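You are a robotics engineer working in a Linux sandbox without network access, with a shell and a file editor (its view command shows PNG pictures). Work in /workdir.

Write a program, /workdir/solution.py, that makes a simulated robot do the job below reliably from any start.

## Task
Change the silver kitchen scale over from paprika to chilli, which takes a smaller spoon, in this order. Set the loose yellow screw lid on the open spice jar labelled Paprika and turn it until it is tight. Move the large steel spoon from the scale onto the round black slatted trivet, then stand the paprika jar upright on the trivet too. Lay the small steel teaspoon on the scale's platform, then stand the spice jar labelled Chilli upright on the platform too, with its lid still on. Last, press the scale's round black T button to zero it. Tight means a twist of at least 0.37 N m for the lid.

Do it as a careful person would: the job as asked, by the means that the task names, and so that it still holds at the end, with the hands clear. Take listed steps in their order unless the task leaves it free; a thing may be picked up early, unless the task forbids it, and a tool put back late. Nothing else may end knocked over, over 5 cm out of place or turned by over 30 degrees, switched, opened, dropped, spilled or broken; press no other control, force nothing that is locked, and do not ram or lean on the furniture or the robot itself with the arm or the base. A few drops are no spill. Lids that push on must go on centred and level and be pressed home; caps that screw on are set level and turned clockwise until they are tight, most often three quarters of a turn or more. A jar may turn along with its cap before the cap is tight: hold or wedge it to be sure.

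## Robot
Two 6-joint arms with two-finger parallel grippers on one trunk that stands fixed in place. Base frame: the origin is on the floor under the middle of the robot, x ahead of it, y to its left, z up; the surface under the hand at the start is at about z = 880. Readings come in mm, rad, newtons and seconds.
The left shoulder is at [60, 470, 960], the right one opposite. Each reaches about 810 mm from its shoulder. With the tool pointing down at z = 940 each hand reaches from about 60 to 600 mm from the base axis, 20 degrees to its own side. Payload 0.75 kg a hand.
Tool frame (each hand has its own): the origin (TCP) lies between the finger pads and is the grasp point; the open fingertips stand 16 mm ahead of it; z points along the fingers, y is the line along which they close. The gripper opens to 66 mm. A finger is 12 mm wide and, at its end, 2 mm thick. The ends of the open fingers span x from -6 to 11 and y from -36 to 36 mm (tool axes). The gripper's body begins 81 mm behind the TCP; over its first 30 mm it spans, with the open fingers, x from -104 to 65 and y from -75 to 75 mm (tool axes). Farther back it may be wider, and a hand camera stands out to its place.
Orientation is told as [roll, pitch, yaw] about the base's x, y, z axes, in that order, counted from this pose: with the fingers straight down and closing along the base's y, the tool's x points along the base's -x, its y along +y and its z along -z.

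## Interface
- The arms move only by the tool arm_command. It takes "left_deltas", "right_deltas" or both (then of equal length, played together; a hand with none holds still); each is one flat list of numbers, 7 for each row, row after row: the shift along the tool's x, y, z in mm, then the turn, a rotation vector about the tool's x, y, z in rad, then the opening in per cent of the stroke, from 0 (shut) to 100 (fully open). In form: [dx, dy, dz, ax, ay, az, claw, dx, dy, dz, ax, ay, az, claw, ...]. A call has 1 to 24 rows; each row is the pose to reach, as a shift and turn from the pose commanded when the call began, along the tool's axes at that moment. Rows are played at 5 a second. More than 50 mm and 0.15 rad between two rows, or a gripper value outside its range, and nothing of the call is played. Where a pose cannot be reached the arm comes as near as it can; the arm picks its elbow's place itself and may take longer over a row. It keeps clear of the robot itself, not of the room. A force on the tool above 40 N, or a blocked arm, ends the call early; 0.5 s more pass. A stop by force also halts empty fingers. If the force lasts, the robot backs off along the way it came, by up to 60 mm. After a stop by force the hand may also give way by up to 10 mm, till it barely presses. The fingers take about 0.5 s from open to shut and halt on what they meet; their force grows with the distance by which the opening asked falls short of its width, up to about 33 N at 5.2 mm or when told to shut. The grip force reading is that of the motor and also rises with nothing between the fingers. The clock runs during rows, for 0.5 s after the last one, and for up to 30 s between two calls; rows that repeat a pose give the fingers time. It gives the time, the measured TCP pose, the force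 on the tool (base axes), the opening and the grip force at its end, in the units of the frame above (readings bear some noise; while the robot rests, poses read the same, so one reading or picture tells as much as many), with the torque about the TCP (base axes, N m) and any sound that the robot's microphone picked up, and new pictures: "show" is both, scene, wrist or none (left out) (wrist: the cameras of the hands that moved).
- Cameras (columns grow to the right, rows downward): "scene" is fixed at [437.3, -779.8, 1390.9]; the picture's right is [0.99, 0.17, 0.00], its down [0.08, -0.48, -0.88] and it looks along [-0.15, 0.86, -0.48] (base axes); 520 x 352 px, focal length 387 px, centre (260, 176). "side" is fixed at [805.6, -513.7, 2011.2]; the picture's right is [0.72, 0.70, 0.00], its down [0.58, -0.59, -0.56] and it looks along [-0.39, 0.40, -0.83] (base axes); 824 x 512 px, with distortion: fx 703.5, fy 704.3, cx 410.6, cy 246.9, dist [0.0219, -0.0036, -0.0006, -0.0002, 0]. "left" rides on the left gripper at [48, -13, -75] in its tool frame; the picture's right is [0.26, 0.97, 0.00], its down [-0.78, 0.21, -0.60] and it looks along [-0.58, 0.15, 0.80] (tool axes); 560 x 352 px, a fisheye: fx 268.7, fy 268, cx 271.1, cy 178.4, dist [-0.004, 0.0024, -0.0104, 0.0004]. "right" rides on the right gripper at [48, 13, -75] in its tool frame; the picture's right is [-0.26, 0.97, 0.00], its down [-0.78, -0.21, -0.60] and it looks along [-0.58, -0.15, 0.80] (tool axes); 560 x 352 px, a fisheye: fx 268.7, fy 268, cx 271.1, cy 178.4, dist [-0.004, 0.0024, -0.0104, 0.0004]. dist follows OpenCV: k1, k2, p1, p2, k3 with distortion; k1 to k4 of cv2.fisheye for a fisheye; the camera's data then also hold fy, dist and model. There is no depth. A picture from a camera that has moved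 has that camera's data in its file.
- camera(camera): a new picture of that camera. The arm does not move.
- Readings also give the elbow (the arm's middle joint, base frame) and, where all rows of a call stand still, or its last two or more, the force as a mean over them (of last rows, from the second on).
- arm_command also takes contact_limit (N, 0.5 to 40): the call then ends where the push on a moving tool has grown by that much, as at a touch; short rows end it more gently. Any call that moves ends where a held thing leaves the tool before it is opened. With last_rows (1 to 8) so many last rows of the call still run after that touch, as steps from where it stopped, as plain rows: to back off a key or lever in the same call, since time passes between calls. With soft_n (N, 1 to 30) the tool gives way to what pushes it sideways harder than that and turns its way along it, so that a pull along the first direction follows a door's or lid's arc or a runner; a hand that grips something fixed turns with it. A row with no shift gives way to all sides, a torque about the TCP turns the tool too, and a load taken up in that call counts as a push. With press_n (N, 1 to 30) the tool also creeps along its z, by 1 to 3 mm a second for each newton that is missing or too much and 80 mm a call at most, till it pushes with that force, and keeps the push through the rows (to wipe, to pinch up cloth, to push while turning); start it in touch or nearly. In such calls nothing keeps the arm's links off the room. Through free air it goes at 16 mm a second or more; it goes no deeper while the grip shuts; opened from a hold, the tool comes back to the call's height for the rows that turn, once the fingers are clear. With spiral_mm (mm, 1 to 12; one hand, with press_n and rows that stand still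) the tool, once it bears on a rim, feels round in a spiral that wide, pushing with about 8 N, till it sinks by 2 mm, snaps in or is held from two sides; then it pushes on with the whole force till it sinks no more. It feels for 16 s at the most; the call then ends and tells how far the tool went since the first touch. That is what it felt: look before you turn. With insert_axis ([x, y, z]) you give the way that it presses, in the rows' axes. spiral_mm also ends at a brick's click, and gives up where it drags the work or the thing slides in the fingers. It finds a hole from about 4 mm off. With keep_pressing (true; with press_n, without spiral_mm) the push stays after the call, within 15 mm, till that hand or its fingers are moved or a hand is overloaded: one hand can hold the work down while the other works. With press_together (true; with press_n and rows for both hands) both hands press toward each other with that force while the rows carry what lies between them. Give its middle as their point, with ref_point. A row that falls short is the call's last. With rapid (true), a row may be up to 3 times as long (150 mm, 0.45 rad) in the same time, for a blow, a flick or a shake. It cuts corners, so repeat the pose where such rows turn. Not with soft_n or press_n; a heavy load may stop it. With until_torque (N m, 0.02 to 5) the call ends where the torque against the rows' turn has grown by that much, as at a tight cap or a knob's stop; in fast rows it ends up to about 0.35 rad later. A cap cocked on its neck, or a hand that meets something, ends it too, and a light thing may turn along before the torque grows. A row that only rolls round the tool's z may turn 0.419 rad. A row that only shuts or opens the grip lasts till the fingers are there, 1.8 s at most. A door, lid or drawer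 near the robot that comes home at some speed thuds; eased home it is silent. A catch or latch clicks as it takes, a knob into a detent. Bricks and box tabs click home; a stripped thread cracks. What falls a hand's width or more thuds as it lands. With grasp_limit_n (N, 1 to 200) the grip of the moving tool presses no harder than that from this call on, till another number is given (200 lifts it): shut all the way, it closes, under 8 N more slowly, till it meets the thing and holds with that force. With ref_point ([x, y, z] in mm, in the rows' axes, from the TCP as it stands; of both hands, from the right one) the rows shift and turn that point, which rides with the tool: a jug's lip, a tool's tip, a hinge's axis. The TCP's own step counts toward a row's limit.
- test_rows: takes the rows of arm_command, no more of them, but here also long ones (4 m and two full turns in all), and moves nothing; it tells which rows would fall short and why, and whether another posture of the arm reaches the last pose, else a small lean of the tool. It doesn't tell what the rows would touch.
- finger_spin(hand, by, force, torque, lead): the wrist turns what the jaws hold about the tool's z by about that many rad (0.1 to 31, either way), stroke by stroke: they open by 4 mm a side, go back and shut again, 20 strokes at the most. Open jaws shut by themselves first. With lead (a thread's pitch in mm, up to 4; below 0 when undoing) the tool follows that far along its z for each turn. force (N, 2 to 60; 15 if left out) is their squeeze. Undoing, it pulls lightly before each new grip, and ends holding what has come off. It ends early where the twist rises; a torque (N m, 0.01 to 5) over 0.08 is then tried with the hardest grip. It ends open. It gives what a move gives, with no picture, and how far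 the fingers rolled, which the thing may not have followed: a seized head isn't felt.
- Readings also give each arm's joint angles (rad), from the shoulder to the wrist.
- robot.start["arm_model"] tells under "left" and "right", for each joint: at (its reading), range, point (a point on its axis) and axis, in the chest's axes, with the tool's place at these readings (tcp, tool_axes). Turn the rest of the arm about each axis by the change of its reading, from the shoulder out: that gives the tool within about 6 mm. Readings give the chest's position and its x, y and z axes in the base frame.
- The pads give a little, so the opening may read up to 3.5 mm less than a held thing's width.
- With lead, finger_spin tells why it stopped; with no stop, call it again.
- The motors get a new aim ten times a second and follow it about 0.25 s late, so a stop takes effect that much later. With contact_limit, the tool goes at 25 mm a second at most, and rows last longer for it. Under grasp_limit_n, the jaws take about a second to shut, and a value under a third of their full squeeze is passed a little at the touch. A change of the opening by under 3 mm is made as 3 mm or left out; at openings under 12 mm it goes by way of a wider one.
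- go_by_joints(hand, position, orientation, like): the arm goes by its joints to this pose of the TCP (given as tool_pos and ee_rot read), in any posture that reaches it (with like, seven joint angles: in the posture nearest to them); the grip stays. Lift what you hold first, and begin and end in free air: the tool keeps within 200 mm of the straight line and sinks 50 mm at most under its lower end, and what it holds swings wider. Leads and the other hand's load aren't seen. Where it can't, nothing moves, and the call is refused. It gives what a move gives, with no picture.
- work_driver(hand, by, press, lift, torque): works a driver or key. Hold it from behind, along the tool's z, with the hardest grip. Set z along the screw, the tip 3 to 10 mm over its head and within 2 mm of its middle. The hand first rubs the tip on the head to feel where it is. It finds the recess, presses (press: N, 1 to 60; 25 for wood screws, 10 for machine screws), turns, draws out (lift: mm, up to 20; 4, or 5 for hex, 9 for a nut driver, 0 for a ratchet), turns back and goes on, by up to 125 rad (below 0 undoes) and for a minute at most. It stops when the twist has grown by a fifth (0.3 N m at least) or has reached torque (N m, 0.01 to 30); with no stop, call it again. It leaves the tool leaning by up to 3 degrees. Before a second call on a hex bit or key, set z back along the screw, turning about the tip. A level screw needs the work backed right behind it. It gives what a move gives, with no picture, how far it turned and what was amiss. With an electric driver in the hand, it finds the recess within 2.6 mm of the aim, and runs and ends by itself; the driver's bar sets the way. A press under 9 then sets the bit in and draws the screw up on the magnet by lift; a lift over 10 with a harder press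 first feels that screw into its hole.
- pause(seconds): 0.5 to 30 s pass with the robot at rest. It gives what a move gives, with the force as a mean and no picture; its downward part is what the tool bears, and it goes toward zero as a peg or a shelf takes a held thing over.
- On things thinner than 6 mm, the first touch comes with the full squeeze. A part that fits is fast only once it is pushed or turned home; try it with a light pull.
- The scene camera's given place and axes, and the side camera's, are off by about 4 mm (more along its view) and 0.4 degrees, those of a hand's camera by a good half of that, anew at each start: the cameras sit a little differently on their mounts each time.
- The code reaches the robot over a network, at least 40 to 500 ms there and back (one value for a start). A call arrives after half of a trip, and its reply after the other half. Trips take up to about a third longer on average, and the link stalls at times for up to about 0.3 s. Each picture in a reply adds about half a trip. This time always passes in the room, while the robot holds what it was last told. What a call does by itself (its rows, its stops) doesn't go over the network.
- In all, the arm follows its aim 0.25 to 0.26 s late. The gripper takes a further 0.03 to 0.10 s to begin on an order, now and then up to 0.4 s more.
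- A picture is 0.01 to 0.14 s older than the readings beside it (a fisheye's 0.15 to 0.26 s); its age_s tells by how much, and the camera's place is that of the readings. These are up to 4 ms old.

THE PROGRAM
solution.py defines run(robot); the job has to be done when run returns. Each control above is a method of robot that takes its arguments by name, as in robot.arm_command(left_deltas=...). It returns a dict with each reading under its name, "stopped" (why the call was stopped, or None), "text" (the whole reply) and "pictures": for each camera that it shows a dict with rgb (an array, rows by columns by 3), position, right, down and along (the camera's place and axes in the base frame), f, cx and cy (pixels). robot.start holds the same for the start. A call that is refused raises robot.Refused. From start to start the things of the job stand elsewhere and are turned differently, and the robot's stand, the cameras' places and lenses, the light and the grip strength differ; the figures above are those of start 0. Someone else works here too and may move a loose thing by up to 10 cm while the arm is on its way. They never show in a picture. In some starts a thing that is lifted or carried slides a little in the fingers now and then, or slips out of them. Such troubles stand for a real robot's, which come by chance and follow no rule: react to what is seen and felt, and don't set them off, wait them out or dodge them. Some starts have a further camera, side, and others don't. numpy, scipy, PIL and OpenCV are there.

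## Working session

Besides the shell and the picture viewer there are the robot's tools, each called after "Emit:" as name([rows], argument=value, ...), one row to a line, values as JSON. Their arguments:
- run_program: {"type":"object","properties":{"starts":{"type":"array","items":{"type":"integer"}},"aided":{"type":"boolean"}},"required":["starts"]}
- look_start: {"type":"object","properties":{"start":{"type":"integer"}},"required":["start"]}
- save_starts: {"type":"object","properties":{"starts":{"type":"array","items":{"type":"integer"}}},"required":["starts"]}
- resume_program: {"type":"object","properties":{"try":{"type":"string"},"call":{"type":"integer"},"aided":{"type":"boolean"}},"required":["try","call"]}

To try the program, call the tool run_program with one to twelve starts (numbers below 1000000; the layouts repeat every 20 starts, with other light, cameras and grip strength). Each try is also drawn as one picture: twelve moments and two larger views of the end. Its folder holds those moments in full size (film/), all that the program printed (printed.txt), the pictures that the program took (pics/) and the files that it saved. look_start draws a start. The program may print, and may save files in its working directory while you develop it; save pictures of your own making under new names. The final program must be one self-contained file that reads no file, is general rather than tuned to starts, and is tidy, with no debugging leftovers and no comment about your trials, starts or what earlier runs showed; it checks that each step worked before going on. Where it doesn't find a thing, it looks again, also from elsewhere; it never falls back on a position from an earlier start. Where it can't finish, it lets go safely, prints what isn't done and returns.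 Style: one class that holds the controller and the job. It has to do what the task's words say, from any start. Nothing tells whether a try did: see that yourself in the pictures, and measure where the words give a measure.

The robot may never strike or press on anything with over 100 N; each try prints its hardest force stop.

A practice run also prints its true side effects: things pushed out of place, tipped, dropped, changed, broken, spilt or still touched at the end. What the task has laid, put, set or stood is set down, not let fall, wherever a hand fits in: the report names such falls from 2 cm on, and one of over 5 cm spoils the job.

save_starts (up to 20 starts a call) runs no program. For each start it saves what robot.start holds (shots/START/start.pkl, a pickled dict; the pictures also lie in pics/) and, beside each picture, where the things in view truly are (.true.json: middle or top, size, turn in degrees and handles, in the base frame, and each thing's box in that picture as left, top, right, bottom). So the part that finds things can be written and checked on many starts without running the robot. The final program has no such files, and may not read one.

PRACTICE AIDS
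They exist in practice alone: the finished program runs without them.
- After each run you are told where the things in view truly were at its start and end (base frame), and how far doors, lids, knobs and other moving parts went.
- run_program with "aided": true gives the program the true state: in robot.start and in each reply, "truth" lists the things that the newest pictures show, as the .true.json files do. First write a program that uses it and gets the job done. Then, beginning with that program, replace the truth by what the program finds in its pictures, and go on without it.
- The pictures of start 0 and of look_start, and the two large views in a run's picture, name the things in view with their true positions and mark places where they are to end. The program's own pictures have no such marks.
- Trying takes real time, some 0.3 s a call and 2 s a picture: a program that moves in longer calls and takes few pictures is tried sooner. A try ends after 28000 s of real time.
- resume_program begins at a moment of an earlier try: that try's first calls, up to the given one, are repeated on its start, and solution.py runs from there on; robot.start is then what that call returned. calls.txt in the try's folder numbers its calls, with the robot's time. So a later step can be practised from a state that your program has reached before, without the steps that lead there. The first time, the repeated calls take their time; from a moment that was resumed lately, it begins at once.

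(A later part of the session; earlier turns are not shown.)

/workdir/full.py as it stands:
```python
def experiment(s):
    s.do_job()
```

```bash
cd /workdir; cat src/a_see.py
```

```text
# ------------------------------------------------------------ finding things

def ramp(values, low, high):
    return np.clip((values - low) / (high - low), 0, 1).astype(np.float32)


def opened(image, size):
    return cv2.morphologyEx(image, cv2.MORPH_OPEN, cv2.getStructuringElement(cv2.MORPH_ELLIPSE, (size, size)))


def read_materials(view):
    """How much each pixel looks like the yellow lids, spice, the scale, the trivet or the counter; and its fine detail."""
    colour = 1 + view.warm / view.usual[1]
    lit = ramp(view.light, -2.4, -1.9)
    yellow = ramp(0.25 * np.clip(view.warm, 0, 1) - view.red, 0.04, 0.27) * ramp(view.light, -1.1, -0.7)
    view.yellow = opened(np.minimum(yellow, ramp(colour, 0.28, 0.6)), 5)
    view.spice = ramp(view.red, 0.15, 0.4) * ramp(view.light + view.red, -1.3, -0.9)
    view.grey = ramp(colour, 0.8, 0.3) * ramp(-view.red, 0.05, 0.2) * lit
    view.black = ramp(-view.red, 0.03, 0.22) * ramp(-view.light, -0.15, 0.25)
    view.fine = view.light - blur(view.light, 1.5)
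    view.counter = view.wood.astype(np.float32)


def hand_shadow(view, load=None):
    """Mark the pixels that are clear of the fingers, of what they hold, and of the lens's rim."""
    rows, columns = np.indices(view.rgb.shape[:2])
    clear = (np.hypot(columns - view.centre[0], rows - view.centre[1]) < 1.03 * view.focal[0]).astype(np.uint8)
    place, axes = view.tool
    for side in (1, -1):
        corners = (FINGER_HULL + [0, view.gap / 2, 0]) * [1, side, 1]
        edge = np.concatenate([np.linspace(a, b, 8) for a, b in zip(corners, np.roll(corners, 1, 0))])
        cv2.fillConvexPoly(clear, cv2.convexHull(project(view, place + edge @ axes.T).astype(np.int32)), 0)
    if load is not None:
        cv2.fillConvexPoly(clear, cv2.convexHull(project(view, place + load @ axes.T).astype(np.int32)), 0)
    view.clear = shrink(clear, 5).astype(np.float32)


def sweep(views, material, z, cell=2.5, around=None, reach=150.0):
    """A material laid out on the plane at height z: its mean over the views, their weight, and the grid."""
    corner, span = MAP_CORNER - 20, np.array(MAP_SHAPE) * MAP_CELL
    if around is not None:
        corner, span = around[:2] - reach, np.full(2, 2 * reach)
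    grid = plane_grid(corner, (span / cell).astype(int), cell, z)
    total = weight = np.zeros(grid.shape[:2], np.float32)
    for view in views:
        pixels = project(view, grid)
        pixel_size = ((grid - view.place) ** 2).sum(-1) / max(view.place[2] - z, 1) / view.focal[0]
        own = sample(view.clear, pixels) * ramp(-pixel_size, -5.0, -3.5) / np.maximum(pixel_size, 1.2) ** 2
        total, weight = total + own * sample(getattr(view, material), pixels), weight + own
    return (total / (weight + 1e-6)).astype(np.float32), weight.astype(np.float32), grid


def contrast(image, seen, inside, outside):
    """The mean of an image under one stencil less its mean under another, at every place."""
    means = []
    for stencil, unseen in ((inside, 0.0), (outside, 0.3)):
        stencil = (stencil / stencil.sum()).astype(np.float32)
        total, cover = (cv2.filter2D(layer, -1, stencil, borderType=cv2.BORDER_CONSTANT) for layer in (image * seen, seen))
        lack = np.maximum(0.65 - cover, 0)
        means.append((total + unseen * lack) / (cover + lack))
    return means[0] - means[1]


def best_places(views, material, z, stencils, reach, yaws=(0.0,), count=3, cell=2.5, around=None, allowed=None):
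    """Poses (score, place, yaw) at which a flat shape stands out best in a material.

    stencils(u, v) tells for points in the shape's own axes whether they are in it, and just around it.
    """
    image, weight, grid = sweep(views, material, z, cell, around, 125.0 + reach)
    seen = weight > 0.02
    x, y = (np.indices((2 * int(reach / cell) + 1,) * 2) - int(reach / cell)) * cell
    scores = np.array([contrast(image, seen.astype(np.float32), *stencils(x * math.cos(yaw) + y * math.sin(yaw),
                                                                           y * math.cos(yaw) - x * math.sin(yaw)))
                       for yaw in yaws])
    if allowed is not None:
        scores[:, ~allowed(grid)] = -1
    found = []
    for _ in range(count):
        k, i, j = np.unravel_index(scores.argmax(), scores.shape)
        found.append((float(scores[k, i, j]), grid[i, j].copy(), yaws[k]))
        scores[:, np.linalg.norm(grid - grid[i, j], axis=-1) < max(15, reach / 5)] = -1
    return found


def disc_stencils(radius, clear, rim):
    return lambda u, v: (np.hypot(u, v) < radius, (np.hypot(u, v) > clear) & (np.hypot(u, v) < rim))


def masked(view, image):
    return np.where(view.clear.T > 0, image.T, np.nan).T.astype(np.float32, order="C")


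def cylinder_outline(view, place, radius, low, high, ends=(True, True), count=12):
    """Pixels on an upright cylinder's silhouette, and pixels just outside it."""
    place = at_height(place, 0)
    toward, tangent = bearing(view.place - place), math.acos(min(radius / (apart(view.place, place) + 1e-6), 1))
    along = np.linspace(0.05, 0.95, count)
    parts = [(toward + side * tangent + 0 * along, low + along * (high - low)) for side in (1, -1)]
    if ends[0]:
        parts.append((toward + tangent * (2 * along - 1), low + 0 * along))
    if ends[1]:
        parts += [(toward + side * (tangent + along * (math.pi - tangent)), high + 0 * along) for side in (1, -1)]
    angle, z = np.hstack(parts)
    ways = np.c_[np.cos(angle), np.sin(angle), 0 * angle]
    points = place + radius * ways + z[:, None] * UP
    pixels, ahead = project(view, points), project(view, points + ways)
    run = np.vstack([np.gradient(part, axis=0) for part in np.split(pixels, len(parts))]) + 1e-6
    normal = unit(run)[:, ::-1] * [1, -1]
    return pixels, pixels + normal * np.sign(((ahead - pixels) * normal).sum(1) + 1e-9)[:, None]


def facing(views, place, most=4):
    """The nearest views that show a place."""
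    shown = [v for v in views if sample(v.clear, project(v, place[None, None]))[0, 0] > 0.5]
    return sorted(shown, key=lambda view: np.linalg.norm(view.place - place))[:most]


def narrowing(views, place, slack):
    """Search reaches in pixels, from `slack` mm in the nearest view down to the finest."""
    zoom = max(view.focal[0] / np.linalg.norm(view.place - place) for view in views)
    return [max(round(slack * zoom * share), 2) for share in (1, 0.6, 0.3, 0.15, 0)]


def fit_lid(views, height, foot, yaw=0.0):
    """The thing (fit, foot, 0) of this height near this place that ends in a yellow lid."""
    top = foot + height * UP
    views = facing(views, top)
    if not views:
        return 0.0, foot, 0.0

    def silhouette(view, x):
        middle, radius = at_height(x, top[2] - 0.7), LID_RADIUS + x[2]
        if apart(view.place, top) < 1.15 * LID_RADIUS:
            return rim_outline(view, ring(middle, radius), ring(middle, radius, turned=0.02))
        return cylinder_outline(view, middle, radius, top[2] - LID_HEIGHT + 0.5, middle[2], (height > LID_HEIGHT, True))

    x, share = fit_outline(lambda x: [silhouette(view, x) for view in views], [foot[0], foot[1], 0], [5, 5, 0.3],
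                           [masked(view, view.yellow) for view in views], narrowing(views, top, 9), 0.12)
    return share, at_height(x, foot[2]), 0.0


def gauge_lid(view, foot):
    """The foot, height included, of a lid that is between the fingers, and how well the silhouette fits."""
    view = SimpleNamespace(**vars(view))
    hand_shadow(view)
    return fit_outline(lambda x: [cylinder_outline(view, x, LID_RADIUS - 0.3, x[2] + 0.8, x[2] + LID_HEIGHT - 1, count=16)],
                       foot, [6, 6, 6], [masked(view, view.yellow)], (22, 14, 8, 4, 2, 2), 0.12)


def gauge_jar(view, foot, height):
    """How a held jar, last known to be upright on this foot, has moved: its lid's shift, its new foot and its tilt ahead."""
    view = SimpleNamespace(**vars(view))
    hand_shadow(view)
    view.clear *= ~grow(view.yellow > 0.5, 9)
    (place, axes), colour = view.tool, masked(view, np.dstack([view.light, view.red, view.warm / 2]))
    pad, length = at_height(foot, place[2] - 6), height - LID_HEIGHT / 2
    lid = LID_RADIUS - 0.3, 0.8 - LID_HEIGHT / 2, LID_HEIGHT / 2 - 1
    body = JAR_RADIUS - 0.5, 2 - length, 60 - length, (True, False), 16

    def outline(middle, tilt, cylinder):
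        probe, back = SimpleNamespace(**vars(view)), turn(-tilt * axes[:, 1])
        probe.place, probe.axes = back @ (view.place - middle), back @ view.axes
        return cylinder_outline(probe, 0 * middle, *cylinder)

    def lid_fit(guess):
        corners = cv2.convexHull(outline(*guess, lid)[0].astype(np.int32))
        return (cv2.fillConvexPoly(np.zeros_like(view.yellow), corners, 1) * (view.yellow - 0.5)).sum()

    def body_fit(tilt):
        pixels, outside = outline(middle, tilt, body)
        across = sample(colour, pixels + np.array([-1.5, 1.5, 3.5, 6.5])[:, None, None] * (outside - pixels), np.nan)
        changes = np.minimum(np.sqrt(np.linalg.norm(across[::2] - across[1::2], axis=-1)), 0.8)
        left, right, end = shown_mean((changes[0] - changes[1]).reshape(3, -1), 0.6)
        return (left + right) * end

    middle, rough = max(((pad + turn(tilt * axes[:, 1]) @ UP * (foot[2] + length - pad[2] - slide), tilt)
                         for slide in range(-12, 41, 4) for tilt in np.arange(-36, 37, 4) * DEG), key=lid_fit)
    middle, share = fit_outline(lambda x: [outline(x, rough, lid)], middle, [3, 3, 3], [view.yellow], (16, 8, 4, 4), 0.1)
    aslant = (middle - pad) @ np.cross(axes[:, 1], UP), (middle - pad)[2]
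    tilts = [tilt for tilt in np.arange(-40, 40, 0.3) * DEG if abs(aslant[0] - aslant[1] * math.tan(tilt)) < 8]
    tilt = max(tilts or [rough], key=body_fit)
    return (share > 0.3) * np.linalg.norm(middle - foot - length * UP), middle - turn(tilt * axes[:, 1]) @ UP * length, tilt


def spot_lids(views, height, level, around, allowed):
    """Rough poses (score, place, 0) of things of this height that stand at this level and end in a yellow lid."""
    return best_places(views, "yellow", level + height - 2, disc_stencils(17, 27, 38), 40, around=around, allowed=allowed)


def edge_strength(view, foot, shifts, *cylinder):
    """For each shift of a cylinder, by how much the colour changes more across its silhouette than just outside."""
    (pixels, outside), *moved = (cylinder_outline(view, foot + nudge, *cylinder) for nudge in np.eye(4, 3, -1))
    points = pixels + np.tensordot(shifts, [part[0] - pixels for part in moved[:2]], 1)
    colour = masked(view, np.dstack([view.light, view.red, view.warm / 2]))
    across = np.array([sample(colour, points + out * (outside - pixels), np.nan) for out in (-1, 1, 3.5, 5.5)])
    changes = np.sqrt(np.linalg.norm(across[::2] - across[1::2], axis=-1))
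    return np.minimum(changes[0], 0.8) - np.minimum(changes[1], 0.8)


def fit_open_jar(views, height, foot, yaw=0.0):
    """The open jar (fit, foot, 0) near this place, by the silhouettes of its body and its neck."""
    views, z = facing(views, foot + SPICE_LEVEL * UP), foot[2]
    if not views:
        return 0.0, foot, 0.0
    parts = (JAR_RADIUS - 0.2, z + 12, z + 72, (False, False), 20), (NECK_RADIUS, z + 90, z + height - 1, (False, True), 10)
    for step in (1.2, 0.25):
        shifts, fits = (np.indices((21, 21)).reshape(2, -1).T - 10) * step, 1.0
        for cylinder in parts:
            fits = fits * np.sqrt(shown_mean(np.hstack([edge_strength(view, foot, shifts, *cylinder) for view in views]), 0.6))
        foot = foot + np.r_[shifts[fits.argmax()], 0]
    lidded = shown_mean(mean_at(views, "yellow", ring(foot + height * UP, 10, 12)[None]), 0.3)[0] > 0.5
    return fits.max() * (not lidded), foot, 0.0


def spot_open_jars(views, height, level, around, allowed):
    """Rough poses (score, place, 0) of open jars that stand at this level."""
    return best_places(views, "spice", level + SPICE_LEVEL, disc_stencils(15, 34, 44), 45, around=around, allowed=allowed)


def shown_mean(values, least):
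    """The mean of each row's numbers, kept above zero; less where under a share `least` of the row are numbers."""
    return np.maximum(np.nansum(values, 1) / np.maximum(np.isfinite(values).sum(1), least * values.shape[1]), 0.001)


def in_axes(place, yaw, u, v, z=0.0):
    """Points given along and across a thing's heading, and above its place."""
    u, v, z = (np.asarray(part, float)[..., None] for part in (u, v, z))
    return place + u * heading(yaw) + v * heading(yaw + math.pi / 2) + z * UP


def mean_at(views, material, points):
    """The mean of a material at rows of points, over the views that show them; not a number where none does."""
    total = weight = np.zeros(points.shape[:-1])
    for view in views:
        pixels = project(view, points)
        own = (sample(view.clear, pixels) > 0.9) / np.linalg.norm(points - view.place, axis=-1) ** 3
        total, weight = total + own * sample(getattr(view, material), pixels), weight + own
    return np.where(weight > 0, total / (weight + 1e-15), np.nan)


def rim_outline(view, points, ahead):
    """Pixels of an edge's points and pixels just outside; `ahead` lie along the edge, anticlockwise from above."""
    pixels = project(view, points)
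    return pixels, pixels + unit(project(view, ahead) - pixels)[:, ::-1] * [-1, 1]


def ring(place, radius, count=40, turned=0.0):
    angle = np.arange(count) * 2 * math.pi / count + turned
    return in_axes(place, 0.0, radius * np.cos(angle), radius * np.sin(angle))


def fit_disc(views, image_of, place, radius, slack):
    """The middle of a flat round thing near this place, and how well its edge fits."""
    views = facing(views, place)
    if not views:
        return place, 0.0

    def outline(x):
        middle = at_height(x, place[2])
        return [rim_outline(view, ring(middle, radius + x[2]), ring(middle, radius + x[2], turned=0.02)) for view in views]

    x, share = fit_outline(outline, [place[0], place[1], 0], [5, 5, 0.5], [masked(view, image_of(view)) for view in views],
                           narrowing(views, place, slack), 0.12)
    return at_height(x, place[2]), share


def fit_scale(views, place, yaw):
    """The scale near this pose: how well its edges fit, the middle of its top, and its heading."""
    views = sorted(views, key=lambda view: np.linalg.norm(view.place - place))[:6]
    along = np.linspace(-1, 1, 14)
    (long, wide), one = SCALE_HALF, np.ones(14)
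    u = np.r_[along * (long - 22), long * one, -along * (long - 22), -long * one]
    v = np.r_[-wide * one, along * (wide - 22), wide * one, -along * (wide - 22)]
    du, dv = np.repeat([1, 0, -1, 0], 14), np.repeat([0, 1, 0, -1], 14)

    def outline(x):
        middle = at_height(x, SCALE_TOP - 1)
        return [rim_outline(view, in_axes(middle, x[2], u, v), in_axes(middle, x[2], u + du, v + dv)) for view in views]

    x, share = fit_outline(outline, [place[0], place[1], yaw], [6, 6, 0.08], [masked(v, v.grey) for v in views],
                           narrowing(views, place, 8), 0.15)
    return share, at_height(x, SCALE_TOP), x[2]


def button_mark(view, place):
    """From 0 to 1, how clearly a view shows a dark button at this place."""
    inside, outside = mean_at([view], "light", np.array([ring(place, 5.5, 12), ring(place, 12.5, 12)]))
    return float(np.nan_to_num(ramp(np.sort(outside)[2] - np.median(inside), 0.05, 0.3)))


def shows_zero(view, scale):
    """Whether the display has ink in its middle only, as for "0 g"; a weight on the platform fills its width."""
    along, across = np.meshgrid(BUTTON[0] + np.arange(-6.0, 9.0), np.r_[-24:-17, 18:25, -14:-4, 5:15])
    ink = np.ptp(mean_at([view], "light", in_axes(scale.place, scale.yaw, along, across)), axis=1)
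    return bool(ink[:14].mean() < 0.45 * ink[14:].mean())


def find_counter_edge(views):
    """A point on the counter's front edge, and the heading from there into the counter."""
    edges = [(x, yaw) for x in np.arange(150.0, 340.0, 2.0) for yaw in np.arange(-8, 9) * DEG]
    along = np.linspace(-250, 300, 40)
    inside, outside = (mean_at(views, "counter", np.array([in_axes(np.array([x, 0, TABLE]), yaw, u, along) for x, yaw in edges]))
                       for u in (3.0, -3.0))
    x, yaw = edges[np.nan_to_num(inside - outside).sum(1).argmax()]
    return np.array([x, 0, TABLE]), yaw


def find_scale(views):
    """Scales (fit, middle of the top, heading away from the end with the button)."""
    def stencils(u, v):
        beyond = np.maximum(abs(u) - SCALE_HALF[0], abs(v) - SCALE_HALF[1])
        return (beyond < -4) & (beyond > -30), (beyond > 8) & (beyond < 25)

    score, place, yaw = best_places(views, "grey", SCALE_TOP, stencils, 175, np.arange(-18, 18) * 5 * DEG, 1, 5.0)[0]
    share, place, yaw = fit_scale(views, place, yaw)
    marks = [sum(button_mark(view, in_axes(place, end, *BUTTON)) for view in views) for end in (yaw, yaw + math.pi)]
    return [(share, place, wrap(yaw + math.pi * np.argmax(marks)))] if score > 0.6 and share > 0.5 else []


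def find_trivet(views, around=None):
    """Trivets (fit, middle of the top, heading of the slats)."""
    def stencils(u, v):
        radius = np.hypot(u, v)
        return abs(radius - TRIVET_RADIUS + 3) < 3.5, abs(radius - TRIVET_RADIUS - 14) < 6

    score, place, _ = best_places(views, "black", TRIVET_TOP - 2, stencils, 112, count=1, around=around)[0]
    place, share = fit_disc(views, lambda view: view.black, place, TRIVET_RADIUS - 0.5, 5)
    yaws, along = np.arange(-90, 90) * DEG, np.linspace(-45, 45, 16)
    across = np.arange(-3, 3.1, 0.5) * SLAT_PITCH
    u, v = (part.ravel() for part in np.meshgrid(along, across))
    black = mean_at(facing(views, place), "black", np.array([in_axes(place, yaw, u, v) for yaw in yaws]))
    stripes = np.nan_to_num(black - 0.4) @ np.cos(2 * math.pi * v / SLAT_PITCH) / len(v)
    sure = score > 0.2 and share > 0.45 and stripes.max() > 0.1
    return [(share, at_height(place, TRIVET_TOP), yaws[stripes.argmax()])] if sure else []


def shows_trivet(view, trivet, counter):
    """Whether the trivet's rim is where it should be, with bare counter round it, so far as a view shows that."""
    rings = np.array([ring(trivet.place, TRIVET_RADIUS + out, 72) for out in (-3.5, 14, 22)])
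    black = mean_at([view], "black", rings)
    seen = np.isfinite(black[0])
    right = (black[0] > 0.4) & ~((black[1:] > 0.4) & (beside(rings[1:], counter) < -8)).any(0)
    note('    rim', seen.sum(), np.mean(right[seen]) if seen.any() else '-')
    return seen.sum() < 8 or right[seen].mean() > 0.6


def spoon_shape(u):
    """Half width and height of the large spoon at distances u from its middle toward the bowl."""
    handle = np.interp(u, [-94.5, -92, -84, -55, 0, 30, 34], [0, 3.5, 5.6, 5.2, 2.8, 2.5, 0], 0, 0)
    bowl = 19.3 * np.maximum(1 - ((u - 62) / 32.5) ** 2, 0) ** 0.7
    return np.maximum(handle, bowl), np.interp(u, [-94.5, -26, 10, 30, 94.5], [2, 9, 14, 14, 12])


def unlike_slats(view, points, trivet, inside):
    """For the pixels inside the trivet, by how much each is brighter or greyer than the rest of its slat or gap."""
    lane = np.round((points[inside] - trivet.place) @ heading(trivet.yaw + math.pi / 2) + TRIVET_RADIUS).astype(int)
    unlike = np.zeros(inside.shape, np.float32)
    if inside.any():
        colours = 0.7 * view.light[inside], -view.red[inside]
        usual = [median(colour, lane, np.arange(2 * int(TRIVET_RADIUS))) for colour in colours]
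        unlike[inside] = np.min([sum(np.maximum(colour - along[lane + shift], 0) for colour, along in zip(colours, usual))
                                 for shift in range(-2, 3)], axis=0)
    return unlike


def read_steel(view, counter, scale, trivet, others):
    """A copy of a view with what shows of a spoon: its lack of colour on the counter, the break in the slats
    on the trivet, its edges on the scale. The other things, and what lies off the counter, count as hidden."""
    view, high, low = SimpleNamespace(**vars(view)), on_plane(view, SCALE_TOP), on_plane(view, TABLE)
    off_scale, off_trivet = (np.array([beside(high, base), beside(low, base)]) for base in (scale, trivet))
    view.clear = view.clear * ((off_scale[0] < -6) | (off_scale.min(0) > 4)) * (beside(low, counter) < -3)
    for thing in others:
        pixels = project(view, in_axes(thing.place, thing.yaw, *thing.skin.T))
        cv2.fillConvexPoly(view.clear, cv2.convexHull(pixels.astype(np.int32)), 0)
    edges = blur(cv2.dilate(ramp(abs(view.fine), 0.015, 0.06), np.ones((3, 3))), 0.7)
    plain = ramp(-view.red, 0.04, 0.25) * np.where(off_trivet.min(0) < 3, ramp(view.light, 0.1, 0.4), 1)
    unlike = unlike_slats(view, high, trivet, (off_trivet.max(0) < -8) & (view.clear > 0))
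    broken = cv2.morphologyEx(ramp(unlike, 0.1, 0.3), cv2.MORPH_CLOSE, np.ones((3, 3)))
    view.steel = np.where(off_scale[0] < -6, edges, np.maximum(plain, broken)).astype(np.float32)
    return view


def spoon_fit(views, size, places, yaws):
    """For each pose, how much more steel there is on a spoon's outline than beside it: in the bowl, in the handle."""
    u = np.r_[np.linspace(-88, 24, 18), 62 + 31 * np.sin(np.linspace(-1.1, 1.5, 10))]
    u, side, bowl = np.r_[u, u], np.repeat([-1, 1], len(u)), np.r_[u, u] > 30
    half, height = spoon_shape(u)
    steel = []
    for out in (-2.2, -0.8, 4.0, 7.0):
        along = size * u + out * bowl * (u - 62) / 32
        across = side * (size * half + out * np.where(bowl, half / 19.5, 1))
        steel.append(mean_at(views, "steel", in_axes(places[:, None], yaws[:, None], along, across, size * height)))
    rise = (steel[0] + steel[1] - steel[2] - steel[3]) / 2
    return shown_mean(rise[:, bowl], 0.6), shown_mean(rise[:, ~bowl], 0.4)


def fit_spoon(views, size, place, yaw, whole=True):
    """The spoon (fit, middle, heading) near this pose; if not by the whole of it, then only across its handle."""
    views = facing(views, in_axes(place, yaw, 20 * size, 0), 5) or views
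    offsets = (np.indices((9, 5, 5)).reshape(3, -1) - [[4], [2], [2]]) * [[3.0 * whole], [2.2], [2.2 * DEG]]
    for step in (1.0, 0.5, 0.2):
        du, dv, dyaw = offsets * step
        places, yaws = in_axes(place, yaw, du, dv), yaw + dyaw
        bowl, handle = spoon_fit(views, size, places, yaws)
        fits = np.sqrt(bowl * handle) if whole else handle
        place, yaw = places[fits.argmax()], yaws[fits.argmax()]
    return fits.max(), place, wrap(yaw)


def spot_spoons(views, size, level, around, allowed):
    """Rough poses (score, middle, heading to the bowl) of spoons of this size that lie at this level."""
    def stencils(u, v):
        half = size * spoon_shape(u / size)[0]
        inside = abs(v) < half
        off = cv2.distanceTransform((~inside).astype(np.uint8), cv2.DIST_L2, 3) * 2.5
        return inside / (half + 4), (off > 5) & (off < 14)

    return best_places(views, "steel", level + 10 * size, stencils, 95 * size + 14, np.arange(-30, 30) * 6 * DEG,
                       around=around, allowed=allowed)


# For each kind of loose thing: how it is spotted, how it is fitted, and the fit at which it is there for sure.
FINDERS = {"spoon": (spot_spoons, fit_spoon, 0.45), "open jar": (spot_open_jars, fit_open_jar, 0.23),
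           "jar": (spot_lids, fit_lid, 0.6), "lid": (spot_lids, fit_lid, 0.6)}
```

```bash
cd /workdir; ./build.sh full.py; cat rep.py; cat t49.py t50.py t51.py t52.py | head -120
```

```text
# rep.py run-prefix... : terse digest of runs
import sys,glob,re
for pre in sys.argv[1:]:
  for d in sorted(glob.glob('runs/'+pre+'*')):
    try: L=open(d+'/notes.txt').read().split('\n')
    except: print('==',d[5:],'no notes');continue
    print('==',d[5:])
    for l in L:
        if re.match(r'SETBACK|  !!',l) and 'heard: click' not in l and 'stops so far' not in l: print('  ',l[:150])
    print('   seat tries',sum(l.startswith('in hand') for l in L)-1,'strokes',[(l.split()[1],re.search(r'([-.\d]+)\]',l)[1]) for l in L if l.startswith('stroke')],'rim',[l.split()[2][:4] for l in L if l.startswith('    rim')],
     'weak',[(m[1][:8],m[2],m[3][:4]) for l in L for m in [re.match(r"    see (.*?) (\[.*?\]) \['?(.*)",l)] if m and (m[3].startswith(']') or float(m[3][:4])<(.6 if m[1] in('trivet','scale') else 1.3))])
    print('   handle',*[l.split()[1] for l in L if l.startswith('    handle')],'| touch',*[l.split()[1] for l in L if l.startswith('  touch')],'| gaps',*[l.split()[3] for l in L if l.startswith('  carry')],'| maxz',*[int(float(l.split()[6])-float(l.split()[5])) for l in L if l.startswith('  carry')],'| minmatch',min([int(re.search(r' n (\d+)',l)[1]) for l in L if l.startswith('  look')] or [0]))
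# collect views with a held jar
from dv import *
out=[]
for d in sorted(glob.glob('runs/01[0-9]_*')+glob.glob('runs/02*')+glob.glob('runs/009*')):
    try: D=pickle.load(open(d+'/log.pkl','rb'))
    except: continue
    for i,v in enumerate(D['views']):
        if getattr(v,'held',None) and 'jar' in v.held and v.load is not None and 'ut' in v.tag: v.run=d[5:];v.index=i;out.append(v)
pickle.dump(out,open('tmp/heldjars.pkl','wb'));print(len(out))
ims=[]
for v in out[::3][:20]:
    im=v.rgb[:,:,::-1].copy()
    for p in project(v,v.tool[0]+np.vstack([v.load[:12],v.load[-12:]])@v.tool[1].T): cv2.circle(im,tuple(p.astype(int)),2,(0,255,0),-1)
    cv2.putText(im,'%s %d'%(v.run[-3:],v.index),(150,20),0,.6,(255,255,255),2);ims.append(cv2.resize(im[:,130:430],None,fx=.75,fy=.75,interpolation=cv2.INTER_AREA))
tile(ims,5)
from dv import *
import sys
def gauge_jar(view, foot, height):
    view = SimpleNamespace(**vars(view))
    hand_shadow(view)
    view.clear *= ~grow(view.yellow > 0.5, 9)
    (place, axes), colour = view.tool, masked(view, np.dstack([view.light, view.red, view.warm / 2]))
    lid = LID_RADIUS - 0.3, 0.8 - LID_HEIGHT / 2, LID_HEIGHT / 2 - 1
    body = JAR_RADIUS - 0.5, LID_HEIGHT / 2 - height + 2, LID_HEIGHT / 2 - height + 60, (True, False), 16

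    def outline(middle, tilt, cylinder):
        probe, back = SimpleNamespace(**vars(view)), turn(-tilt * axes[:, 1])
        probe.place, probe.axes = back @ (view.place - middle), back @ view.axes
        return cylinder_outline(probe, 0 * middle, *cylinder)

    def covered(guess):
        inside = cv2.fillConvexPoly(np.zeros_like(view.yellow), cv2.convexHull(outline(*guess, lid)[0].astype(np.int32)), 1)
        return (inside * (view.yellow - 0.5)).sum()

    def edge(tilt):
        pixels, outside = outline(middle, tilt, body)
        across = sample(colour, pixels + np.array([-1.5, 1.5, 3.5, 6.5])[:, None, None] * (outside - pixels), np.nan)
        changes = np.minimum(np.sqrt(np.linalg.norm(across[::2] - across[1::2], axis=-1)), 0.8)
        a,b,c=shown_mean((changes[0] - changes[1]).reshape(3, -1), 0.6);return math.sqrt((a+b)*c/2)

    pad = at_height(foot, place[2] - 6)
    middle, tilt = max(((pad + turn(tilt * axes[:, 1]) @ UP * (foot[2] + height - LID_HEIGHT / 2 - pad[2] - slide), tilt)
                        for slide in range(-4, 25, 4) for tilt in np.arange(-36, 37, 4) * DEG), key=covered);t0=tilt
    middle, share = fit_outline(lambda x: [outline(x, tilt, lid)], middle, [3, 3, 3], [view.yellow], (16, 8, 4, 4), 0.1)
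    tilts=tilt+np.arange(-14,14,0.3)*DEG;tot=np.array([edge(t) for t in tilts]);t2=tilts[tot.argmax()]
    h=heading(bearing(axes[:,1])-math.pi/2);t1=math.atan2((middle-pad)@h,(middle-pad)[2])
    far=abs(tilts-t2)>4*DEG
    return middle,share,t0,t1,t2,tot.max(),tot[far].max(),[outline(middle,t2,lid)[0],outline(middle,t2,body)[0]]
V=pickle.load(open('tmp/heldjars.pkl','rb'));ims=[];rows=[]
for v in V:
    read_colours(v);read_materials(v)
    p,R=v.tool;foot=p+R@v.load[:12].mean(0);H=np.linalg.norm(v.load[-12:].mean(0)-v.load[:12].mean(0));t=time.time()
    m,share,t0,t1,t2,s1,s2,E=gauge_jar(v,foot,H)
    d=turn(-(bearing(R[:,1])-math.pi/2)*UP)@(m-foot-(H-9)*UP);rows.append([*d,share,*np.degrees([t0,t1,t2]),s1,s2])
    if np.linalg.norm(d)>6 or abs(t2)>3.5*DEG or share<.2 or s1<1.15*s2:
        print(v.run,v.index,v.held[:4],d,'%.2f'%share,np.degrees([t0,t1,t2]),'%.2f %.2f'%(s1,s2),'%.2fs'%(time.time()-t))
        im=v.rgb[:,:,::-1].copy()
        for q in np.vstack(E): cv2.circle(im,tuple(q.astype(int)),1,(0,255,0),-1)
        cv2.putText(im,'%s %d'%(v.run[-3:],v.index),(150,20),0,.6,(255,255,255),2);ims.append(cv2.resize(im[:,130:430],None,fx=.8,fy=.8,interpolation=cv2.INTER_AREA))
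np.set_printoptions(precision=2);print(np.percentile(rows,[2,10,50,90,98],axis=0))
tile(ims[:15],5)
from dv import *
V=pickle.load(open('tmp/heldjars.pkl','rb'));ims=[]
pick={('122',19),('162',20),('167',21),('169',50),('160',52),('306',36),('214',27),('162',44)}
for v in V:
    if (v.run[-3:],v.index) in pick:
        read_colours(v);read_materials(v)
        c=lambda im:cv2.resize(im[:,130:430],None,fx=.5,fy=.5,interpolation=cv2.INTER_AREA)
        f=lambda x,a,b:np.repeat((255*ramp(x,a,b)).astype(np.uint8)[...,None],3,2)
        ims+=[c(v.rgb[:,:,::-1]),c(f(v.yellow,0,1)),c(f(v.red,-.5,.9)),c(f(v.warm,-1,1.5))]
tile(ims,8)
from dv import *
V=pickle.load(open('tmp/heldjars.pkl','rb'));rows=[]
for v in V:
    read_colours(v);read_materials(v)
    p,R=v.tool;foot=p+R@v.load[:12].mean(0);H=np.linalg.norm(v.load[-12:].mean(0)-v.load[:12].mean(0))
    sh,f,t=gauge_jar(v,foot,H)
    if sh>4 or abs(t)>3*DEG or sh==0: print(v.run,v.index,'%.1f'%sh,f-foot,'%.1f'%np.degrees(t))
```

Emit:
run_program(starts=[405], aided=true)

```text
start 405: the program ran to its end; ended at 575 s after 307 calls; force stops 0; side effects: none; picture: runs/024_start405/film.png
truly, at the start (base frame, mm): spice jar middle [362.0, 177.0, 948.0], turned -35.0 degrees; spoon middle [487.0, 194.0, 907.0], turned 93.0 degrees; trivet middle [283.0, -200.0, 889.0], turned -20.0 degrees; teaspoon middle [253.0, 174.0, 887.0], turned -111.0 degrees; kitchen scale pan top [438.0, 200.0, 898.0], turned -90.0 degrees; spice jar middle [295.0, -13.0, 930.0], turned 112.0 degrees; kitchen scale tare button middle [334.0, 145.0, 899.0], slid to -0.0 (shut 0.0, open 2.0); kitchen scale middle [420.0, 200.0, 889.0], turned -90.0 degrees; lid middle [295.0, -13.0, 974.0], turned 112.0 degrees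; lid middle [280.0, 70.0, 889.0], turned -90.0 degrees; beef short rib middle [456.0, -717.0, 907.0], turned 10.0 degrees; steel stone dish middle [555.0, 440.0, 895.0], turned -90.0 degrees; lime middle [650.0, -394.0, 924.0], turned -87.0 degrees; lime middle [664.0, -471.0, 925.0], turned -90.0 degrees; beef short rib middle [470.0, -800.0, 907.0], turned 12.0 degrees
truly, at the end (base frame, mm): spice jar middle [316.0, -197.0, 948.0], turned -1.0 degrees; spoon middle [270.0, -194.0, 907.0], turned 68.0 degrees; trivet middle [283.0, -200.0, 889.0], turned -20.0 degrees; teaspoon middle [430.0, 186.0, 905.0], turned -45.0 degrees; kitchen scale pan top [438.0, 200.0, 898.0], turned -90.0 degrees; spice jar middle [461.0, 213.0, 948.0], turned 142.0 degrees; kitchen scale tare button middle [334.0, 145.0, 899.0], slid to -0.0 (shut 0.0, open 2.0); lid middle [316.0, -197.0, 993.0], turned 56.0 degrees; lid middle [461.0, 213.0, 992.0], turned 142.0 degrees; kitchen scale middle [420.0, 200.0, 889.0], turned -90.0 degrees; cherry stone middle [544.0, 436.0, 887.0], turned -43.0 degrees; cherry stone middle [543.0, 448.0, 887.0], turned -90.0 degrees; cherry stone middle [554.0, 418.0, 887.0], turned -168.0 degrees; steel stone dish middle [555.0, 440.0, 895.0], turned -90.0 degrees; cherry stone middle [554.0, 431.0, 887.0], turned 145.0 degrees; cherry stone middle [555.0, 444.0, 887.0], turned 98.0 degrees
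truly, parts that move: kitchen scale tare button slides from 0 (shut) to 2 (open) mm: -0 at the start, -0 to 2 on the way, -0 at the end
setback: the large spoon is not where it was
setback: the large spoon has moved
the job is done
```

```bash
cd /workdir; cat > solution.py <<'E'
import numpy as np, pickle
def run(robot):
    s=robot.start
    print({k:s[k] for k in s if k.startswith('left') or k=='clock'})
    for cam in ('left','scene'):
        r=robot.camera(camera=cam)
        for t in r.get('truth') or []:
            if t['name'] in('spice jar','lid'): print(cam,t)
E
sed -n 228,246p runs/023_start405/calls.txt
```

```text
228 408.0 s camera
229 409.9 s arm_command
230 410.1 s camera
231 411.6 s arm_command
232 412.7 s arm_command
233 414.4 s arm_command
234 415.4 s arm_command
235 416.5 s arm_command
236 417.6 s arm_command
237 419.0 s arm_command
238 423.8 s arm_command
239 424.9 s arm_command
240 426.0 s arm_command
241 426.1 s camera
242 428.1 s arm_command
243 429.2 s arm_command
244 430.6 s arm_command
245 432.9 s arm_command
246 433.1 s camera
```

Emit:
resume_program(try="023_start405", call=237, aided=true)

```text
start 405: the program ran to its end; ended at 420 s after 2 calls; force stops 0; side effects: spice chilli is still touched; picture: runs/025_start405/film.png
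truly, at the start (base frame, mm): spice jar middle [362.0, 177.0, 948.0], turned -35.0 degrees; spoon middle [487.0, 194.0, 907.0], turned 93.0 degrees; trivet middle [283.0, -200.0, 889.0], turned -20.0 degrees; teaspoon middle [253.0, 174.0, 887.0], turned -111.0 degrees; kitchen scale pan top [438.0, 200.0, 898.0], turned -90.0 degrees; spice jar middle [295.0, -13.0, 930.0], turned 112.0 degrees; kitchen scale tare button middle [334.0, 145.0, 899.0], slid to -0.0 (shut 0.0, open 2.0); kitchen scale middle [420.0, 200.0, 889.0], turned -90.0 degrees; lid middle [295.0, -13.0, 974.0], turned 112.0 degrees; lid middle [280.0, 70.0, 889.0], turned -90.0 degrees; beef short rib middle [456.0, -717.0, 907.0], turned 10.0 degrees; steel stone dish middle [555.0, 440.0, 895.0], turned -90.0 degrees; lime middle [650.0, -394.0, 924.0], turned -87.0 degrees; lime middle [664.0, -471.0, 925.0], turned -90.0 degrees; beef short rib middle [470.0, -800.0, 907.0], turned 12.0 degrees
truly, at the end (base frame, mm): spice jar middle [263.0, -182.0, 948.0], turned 42.0 degrees; spoon middle [303.0, -202.0, 907.0], turned 72.0 degrees; trivet middle [283.0, -200.0, 889.0], turned -20.0 degrees; teaspoon middle [454.0, 211.0, 905.0], turned -45.0 degrees; kitchen scale pan top [438.0, 200.0, 898.0], turned -90.0 degrees; spice jar middle [295.0, -13.0, 931.0], turned 112.0 degrees; kitchen scale tare button middle [334.0, 145.0, 899.0], slid to -0.0 (shut 0.0, open 2.0); lid middle [295.0, -13.0, 976.0], turned 112.0 degrees; lid middle [263.0, -182.0, 993.0], turned 106.0 degrees; kitchen scale middle [420.0, 200.0, 889.0], turned -90.0 degrees; pitted cherry middle [664.0, 7.0, 916.0], turned 9.0 degrees; pitted cherry middle [665.0, 35.0, 916.0], turned 70.0 degrees; pitted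 cherry middle [670.0, -16.0, 916.0], turned 37.0 degrees; pitted cherry middle [682.0, 57.0, 916.0], turned -13.0 degrees; pitted cherry middle [687.0, 30.0, 916.0], turned -64.0 degrees; pitted cherry middle [692.0, 2.0, 916.0], turned -40.0 degrees
truly, parts that move: kitchen scale tare button slides from 0 (shut) to 2 (open) mm: -0 at the start, -0 to -0 on the way, -0 at the end
{'clock': 419.0, 'left_tool_pos': [293.9, -20.9, 951.6], 'left_ee_rot': [0.021, -0.035, -1.009], 'left_ft_force': [0.9, -4.2, -0.4], 'left_mean force': [2.1, -5.07, -2.14], 'left_moment': [-0.17, -0.09, 0.02], 'left_finger_gap': 42.1, 'left_finger_force': 28.0, 'left_joint angles': [1.136, 0.695, 0.0, 0.88, -0.026, 1.536, 0.126], 'left_elbow': [160.1, 254.0, 1152.0], "left joints allow a turn about the tool's z of": [3.142, -2.793]}
left {'name': 'spice jar', 'centre': [263.0, -182.0, 948.0], 'size': [43.0, 43.0, 100.0], 'yaw': 42.0, 'tilt': 0, 'foot_top_z': [898.0, 998.0]}
left {'name': 'spice jar', 'centre': [295.0, -13.0, 931.0], 'size': [43.0, 43.0, 100.0], 'yaw': 112.0, 'tilt': 0, 'foot_top_z': [881.0, 981.0]}
left {'name': 'lid', 'centre': [295.0, -13.0, 976.0], 'size': [39.0, 39.0, 18.0], 'yaw': 112.0, 'tilt': 0, 'foot_top_z': [966.0, 985.0]}
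left {'name': 'lid', 'centre': [263.0, -182.0, 993.0], 'size': [39.0, 39.0, 18.0], 'yaw': 106.0, 'tilt': 0, 'foot_top_z': [984.0, 1002.0]}
scene {'name': 'spice jar', 'centre': [263.0, -182.0, 948.0], 'size': [43.0, 43.0, 100.0], 'yaw': 42.0, 'tilt': 0, 'foot_top_z': [898.0, 998.0]}
scene {'name': 'spice jar', 'centre': [295.0, -13.0, 931.0], 'size': [43.0, 43.0, 100.0], 'yaw': 112.0, 'tilt': 0, 'foot_top_z': [881.0, 981.0]}
scene {'name': 'lid', 'centre': [295.0, -13.0, 976.0], 'size': [39.0, 39.0, 18.0], 'yaw': 112.0, 'tilt': 0, 'foot_top_z': [967.0, 985.0]}
scene {'name': 'lid', 'centre': [263.0, -182.0, 993.0], 'size': [39.0, 39.0, 18.0], 'yaw': 106.0, 'tilt': 0, 'foot_top_z': [984.0, 1002.0]}
```

Emit:
resume_program(try="023_start405", call=238, aided=true)

```text
start 405: the program ran to its end; ended at 424 s after 2 calls; force stops 0; side effects: spice chilli is still touched; spice chilli/cap is still touched; picture: runs/026_start405/film.png
truly, at the start (base frame, mm): spice jar middle [362.0, 177.0, 948.0], turned -35.0 degrees; spoon middle [487.0, 194.0, 907.0], turned 93.0 degrees; trivet middle [283.0, -200.0, 889.0], turned -20.0 degrees; teaspoon middle [253.0, 174.0, 887.0], turned -111.0 degrees; kitchen scale pan top [438.0, 200.0, 898.0], turned -90.0 degrees; spice jar middle [295.0, -13.0, 930.0], turned 112.0 degrees; kitchen scale tare button middle [334.0, 145.0, 899.0], slid to -0.0 (shut 0.0, open 2.0); kitchen scale middle [420.0, 200.0, 889.0], turned -90.0 degrees; lid middle [295.0, -13.0, 974.0], turned 112.0 degrees; lid middle [280.0, 70.0, 889.0], turned -90.0 degrees; beef short rib middle [456.0, -717.0, 907.0], turned 10.0 degrees; steel stone dish middle [555.0, 440.0, 895.0], turned -90.0 degrees; lime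 middle [650.0, -394.0, 924.0], turned -87.0 degrees; lime middle [664.0, -471.0, 925.0], turned -90.0 degrees; beef short rib middle [470.0, -800.0, 907.0], turned 12.0 degrees
truly, at the end (base frame, mm): spice jar middle [263.0, -182.0, 948.0], turned 42.0 degrees; spoon middle [303.0, -202.0, 907.0], turned 72.0 degrees; trivet middle [283.0, -200.0, 889.0], turned -20.0 degrees; teaspoon middle [454.0, 211.0, 905.0], turned -45.0 degrees; kitchen scale pan top [438.0, 200.0, 898.0], turned -90.0 degrees; spice jar middle [424.0, 178.0, 948.0], turned 119.0 degrees; kitchen scale tare button middle [334.0, 145.0, 899.0], slid to -0.0 (shut 0.0, open 2.0); lid middle [423.0, 179.0, 993.0], turned 119.0 degrees; kitchen scale middle [420.0, 200.0, 889.0], turned -90.0 degrees; lid middle [263.0, -182.0, 993.0], turned 106.0 degrees; pitted cherry middle [665.0, 35.0, 916.0], turned 70.0 degrees; pitted cherry middle [682.0, 57.0, 916.0], turned -13.0 degrees; cherry stone middle [554.0, 431.0, 887.0], turned 145.0 degrees; cherry stone middle [544.0, 436.0, 887.0], turned -43.0 degrees; cherry stone middle [568.0, 424.0, 887.0], turned -27.0 degrees; pitted cherry middle [664.0, 7.0, 916.0], turned 9.0 degrees
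truly, parts that move: kitchen scale tare button slides from 0 (shut) to 2 (open) mm: -0 at the start, -0 to -0 on the way, -0 at the end
{'clock': 423.8, 'left_tool_pos': [423.0, 175.8, 990.3], 'left_ee_rot': [0.016, -0.028, -0.751], 'left_ft_force': [16.5, -16.5, 6.5], 'left_moment': [0.32, 0.31, 0.05], 'left_finger_gap': 37.2, 'left_finger_force': 27.8, 'left_joint angles': [0.688, 0.367, 0.0, 1.302, -0.014, 1.445, -0.063], 'left_elbow': [185.9, 367.0, 1219.0], "left joints allow a turn about the tool's z of": [2.967, -2.967]}
left {'name': 'spice jar', 'centre': [263.0, -182.0, 948.0], 'size': [43.0, 43.0, 100.0], 'yaw': 42.0, 'tilt': 0, 'foot_top_z': [898.0, 998.0]}
left {'name': 'spice jar', 'centre': [424.0, 178.0, 948.0], 'size': [43.0, 43.0, 100.0], 'yaw': 119.0, 'tilt': 1, 'foot_top_z': [898.0, 999.0]}
left {'name': 'lid', 'centre': [423.0, 179.0, 993.0], 'size': [39.0, 39.0, 18.0], 'yaw': 119.0, 'tilt': 1, 'foot_top_z': [983.0, 1002.0]}
left {'name': 'lid', 'centre': [263.0, -182.0, 993.0], 'size': [39.0, 39.0, 18.0], 'yaw': 106.0, 'tilt': 0, 'foot_top_z': [984.0, 1002.0]}
scene {'name': 'spice jar', 'centre': [263.0, -182.0, 948.0], 'size': [43.0, 43.0, 100.0], 'yaw': 42.0, 'tilt': 0, 'foot_top_z': [898.0, 998.0]}
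scene {'name': 'spice jar', 'centre': [424.0, 178.0, 948.0], 'size': [43.0, 43.0, 100.0], 'yaw': 119.0, 'tilt': 1, 'foot_top_z': [898.0, 999.0]}
scene {'name': 'lid', 'centre': [423.0, 179.0, 993.0], 'size': [39.0, 39.0, 18.0], 'yaw': 119.0, 'tilt': 1, 'foot_top_z': [983.0, 1002.0]}
scene {'name': 'lid', 'centre': [263.0, -182.0, 993.0], 'size': [39.0, 39.0, 18.0], 'yaw': 106.0, 'tilt': 0, 'foot_top_z': [984.0, 1002.0]}
```

Emit:
resume_program(try="023_start405", call=239, aided=true)

```text
start 405: the program ran to its end; ended at 425 s after 2 calls; force stops 0; side effects: spice chilli is still touched; picture: runs/027_start405/film.png
truly, at the start (base frame, mm): spice jar middle [362.0, 177.0, 948.0], turned -35.0 degrees; spoon middle [487.0, 194.0, 907.0], turned 93.0 degrees; trivet middle [283.0, -200.0, 889.0], turned -20.0 degrees; teaspoon middle [253.0, 174.0, 887.0], turned -111.0 degrees; kitchen scale pan top [438.0, 200.0, 898.0], turned -90.0 degrees; spice jar middle [295.0, -13.0, 930.0], turned 112.0 degrees; kitchen scale tare button middle [334.0, 145.0, 899.0], slid to -0.0 (shut 0.0, open 2.0); kitchen scale middle [420.0, 200.0, 889.0], turned -90.0 degrees; lid middle [295.0, -13.0, 974.0], turned 112.0 degrees; lid middle [280.0, 70.0, 889.0], turned -90.0 degrees; beef short rib middle [456.0, -717.0, 907.0], turned 10.0 degrees; steel stone dish middle [555.0, 440.0, 895.0], turned -90.0 degrees; lime middle [650.0, -394.0, 924.0], turned -87.0 degrees; lime middle [664.0, -471.0, 925.0], turned -90.0 degrees; beef short rib middle [470.0, -800.0, 907.0], turned 12.0 degrees
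truly, at the end (base frame, mm): spice jar middle [263.0, -182.0, 948.0], turned 42.0 degrees; spoon middle [303.0, -202.0, 907.0], turned 72.0 degrees; trivet middle [283.0, -200.0, 889.0], turned -20.0 degrees; teaspoon middle [454.0, 211.0, 905.0], turned -45.0 degrees; kitchen scale pan top [438.0, 200.0, 898.0], turned -90.0 degrees; spice jar middle [422.0, 184.0, 966.0], turned 127.0 degrees; kitchen scale tare button middle [334.0, 145.0, 899.0], slid to -0.0 (shut 0.0, open 2.0); lid middle [423.0, 184.0, 1011.0], turned 127.0 degrees; kitchen scale middle [420.0, 200.0, 889.0], turned -90.0 degrees; lid middle [263.0, -182.0, 993.0], turned 106.0 degrees; pitted cherry middle [665.0, 35.0, 916.0], turned 70.0 degrees; pitted cherry middle [682.0, 57.0, 916.0], turned -13.0 degrees; cherry stone middle [554.0, 431.0, 887.0], turned 145.0 degrees; cherry stone middle [544.0, 436.0, 887.0], turned -43.0 degrees; cherry stone middle [568.0, 424.0, 887.0], turned -27.0 degrees; steel stone dish middle [555.0, 440.0, 895.0], turned -90.0 degrees
truly, parts that move: kitchen scale tare button slides from 0 (shut) to 2 (open) mm: -0 at the start, -0 to -0 on the way, -0 at the end
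{'clock': 424.9, 'left_tool_pos': [423.7, 179.0, 986.0], 'left_ee_rot': [0.023, -0.016, -0.749], 'left_ft_force': [4.9, -6.2, 4.6], 'left_moment': [-0.09, 0.13, 0.06], 'left_finger_gap': 42.1, 'left_finger_force': 27.8, 'left_joint angles': [0.684, 0.372, 0.0, 1.307, -0.021, 1.447, -0.063], 'left_elbow': [186.9, 366.0, 1218.0], "left joints allow a turn about the tool's z of": [2.967, -2.967]}
left {'name': 'spice jar', 'centre': [263.0, -182.0, 948.0], 'size': [43.0, 43.0, 100.0], 'yaw': 42.0, 'tilt': 0, 'foot_top_z': [898.0, 998.0]}
left {'name': 'spice jar', 'centre': [422.0, 184.0, 966.0], 'size': [43.0, 43.0, 100.0], 'yaw': 127.0, 'tilt': 1, 'foot_top_z': [916.0, 1017.0]}
left {'name': 'lid', 'centre': [423.0, 184.0, 1011.0], 'size': [39.0, 39.0, 18.0], 'yaw': 127.0, 'tilt': 1, 'foot_top_z': [1001.0, 1020.0]}
left {'name': 'lid', 'centre': [263.0, -182.0, 993.0], 'size': [39.0, 39.0, 18.0], 'yaw': 106.0, 'tilt': 0, 'foot_top_z': [984.0, 1002.0]}
scene {'name': 'spice jar', 'centre': [263.0, -182.0, 948.0], 'size': [43.0, 43.0, 100.0], 'yaw': 42.0, 'tilt': 0, 'foot_top_z': [898.0, 998.0]}
scene {'name': 'spice jar', 'centre': [422.0, 184.0, 966.0], 'size': [43.0, 43.0, 100.0], 'yaw': 127.0, 'tilt': 1, 'foot_top_z': [916.0, 1017.0]}
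scene {'name': 'lid', 'centre': [423.0, 184.0, 1011.0], 'size': [39.0, 39.0, 18.0], 'yaw': 127.0, 'tilt': 1, 'foot_top_z': [1001.0, 1020.0]}
scene {'name': 'lid', 'centre': [263.0, -182.0, 993.0], 'size': [39.0, 39.0, 18.0], 'yaw': 106.0, 'tilt': 0, 'foot_top_z': [984.0, 1002.0]}
```

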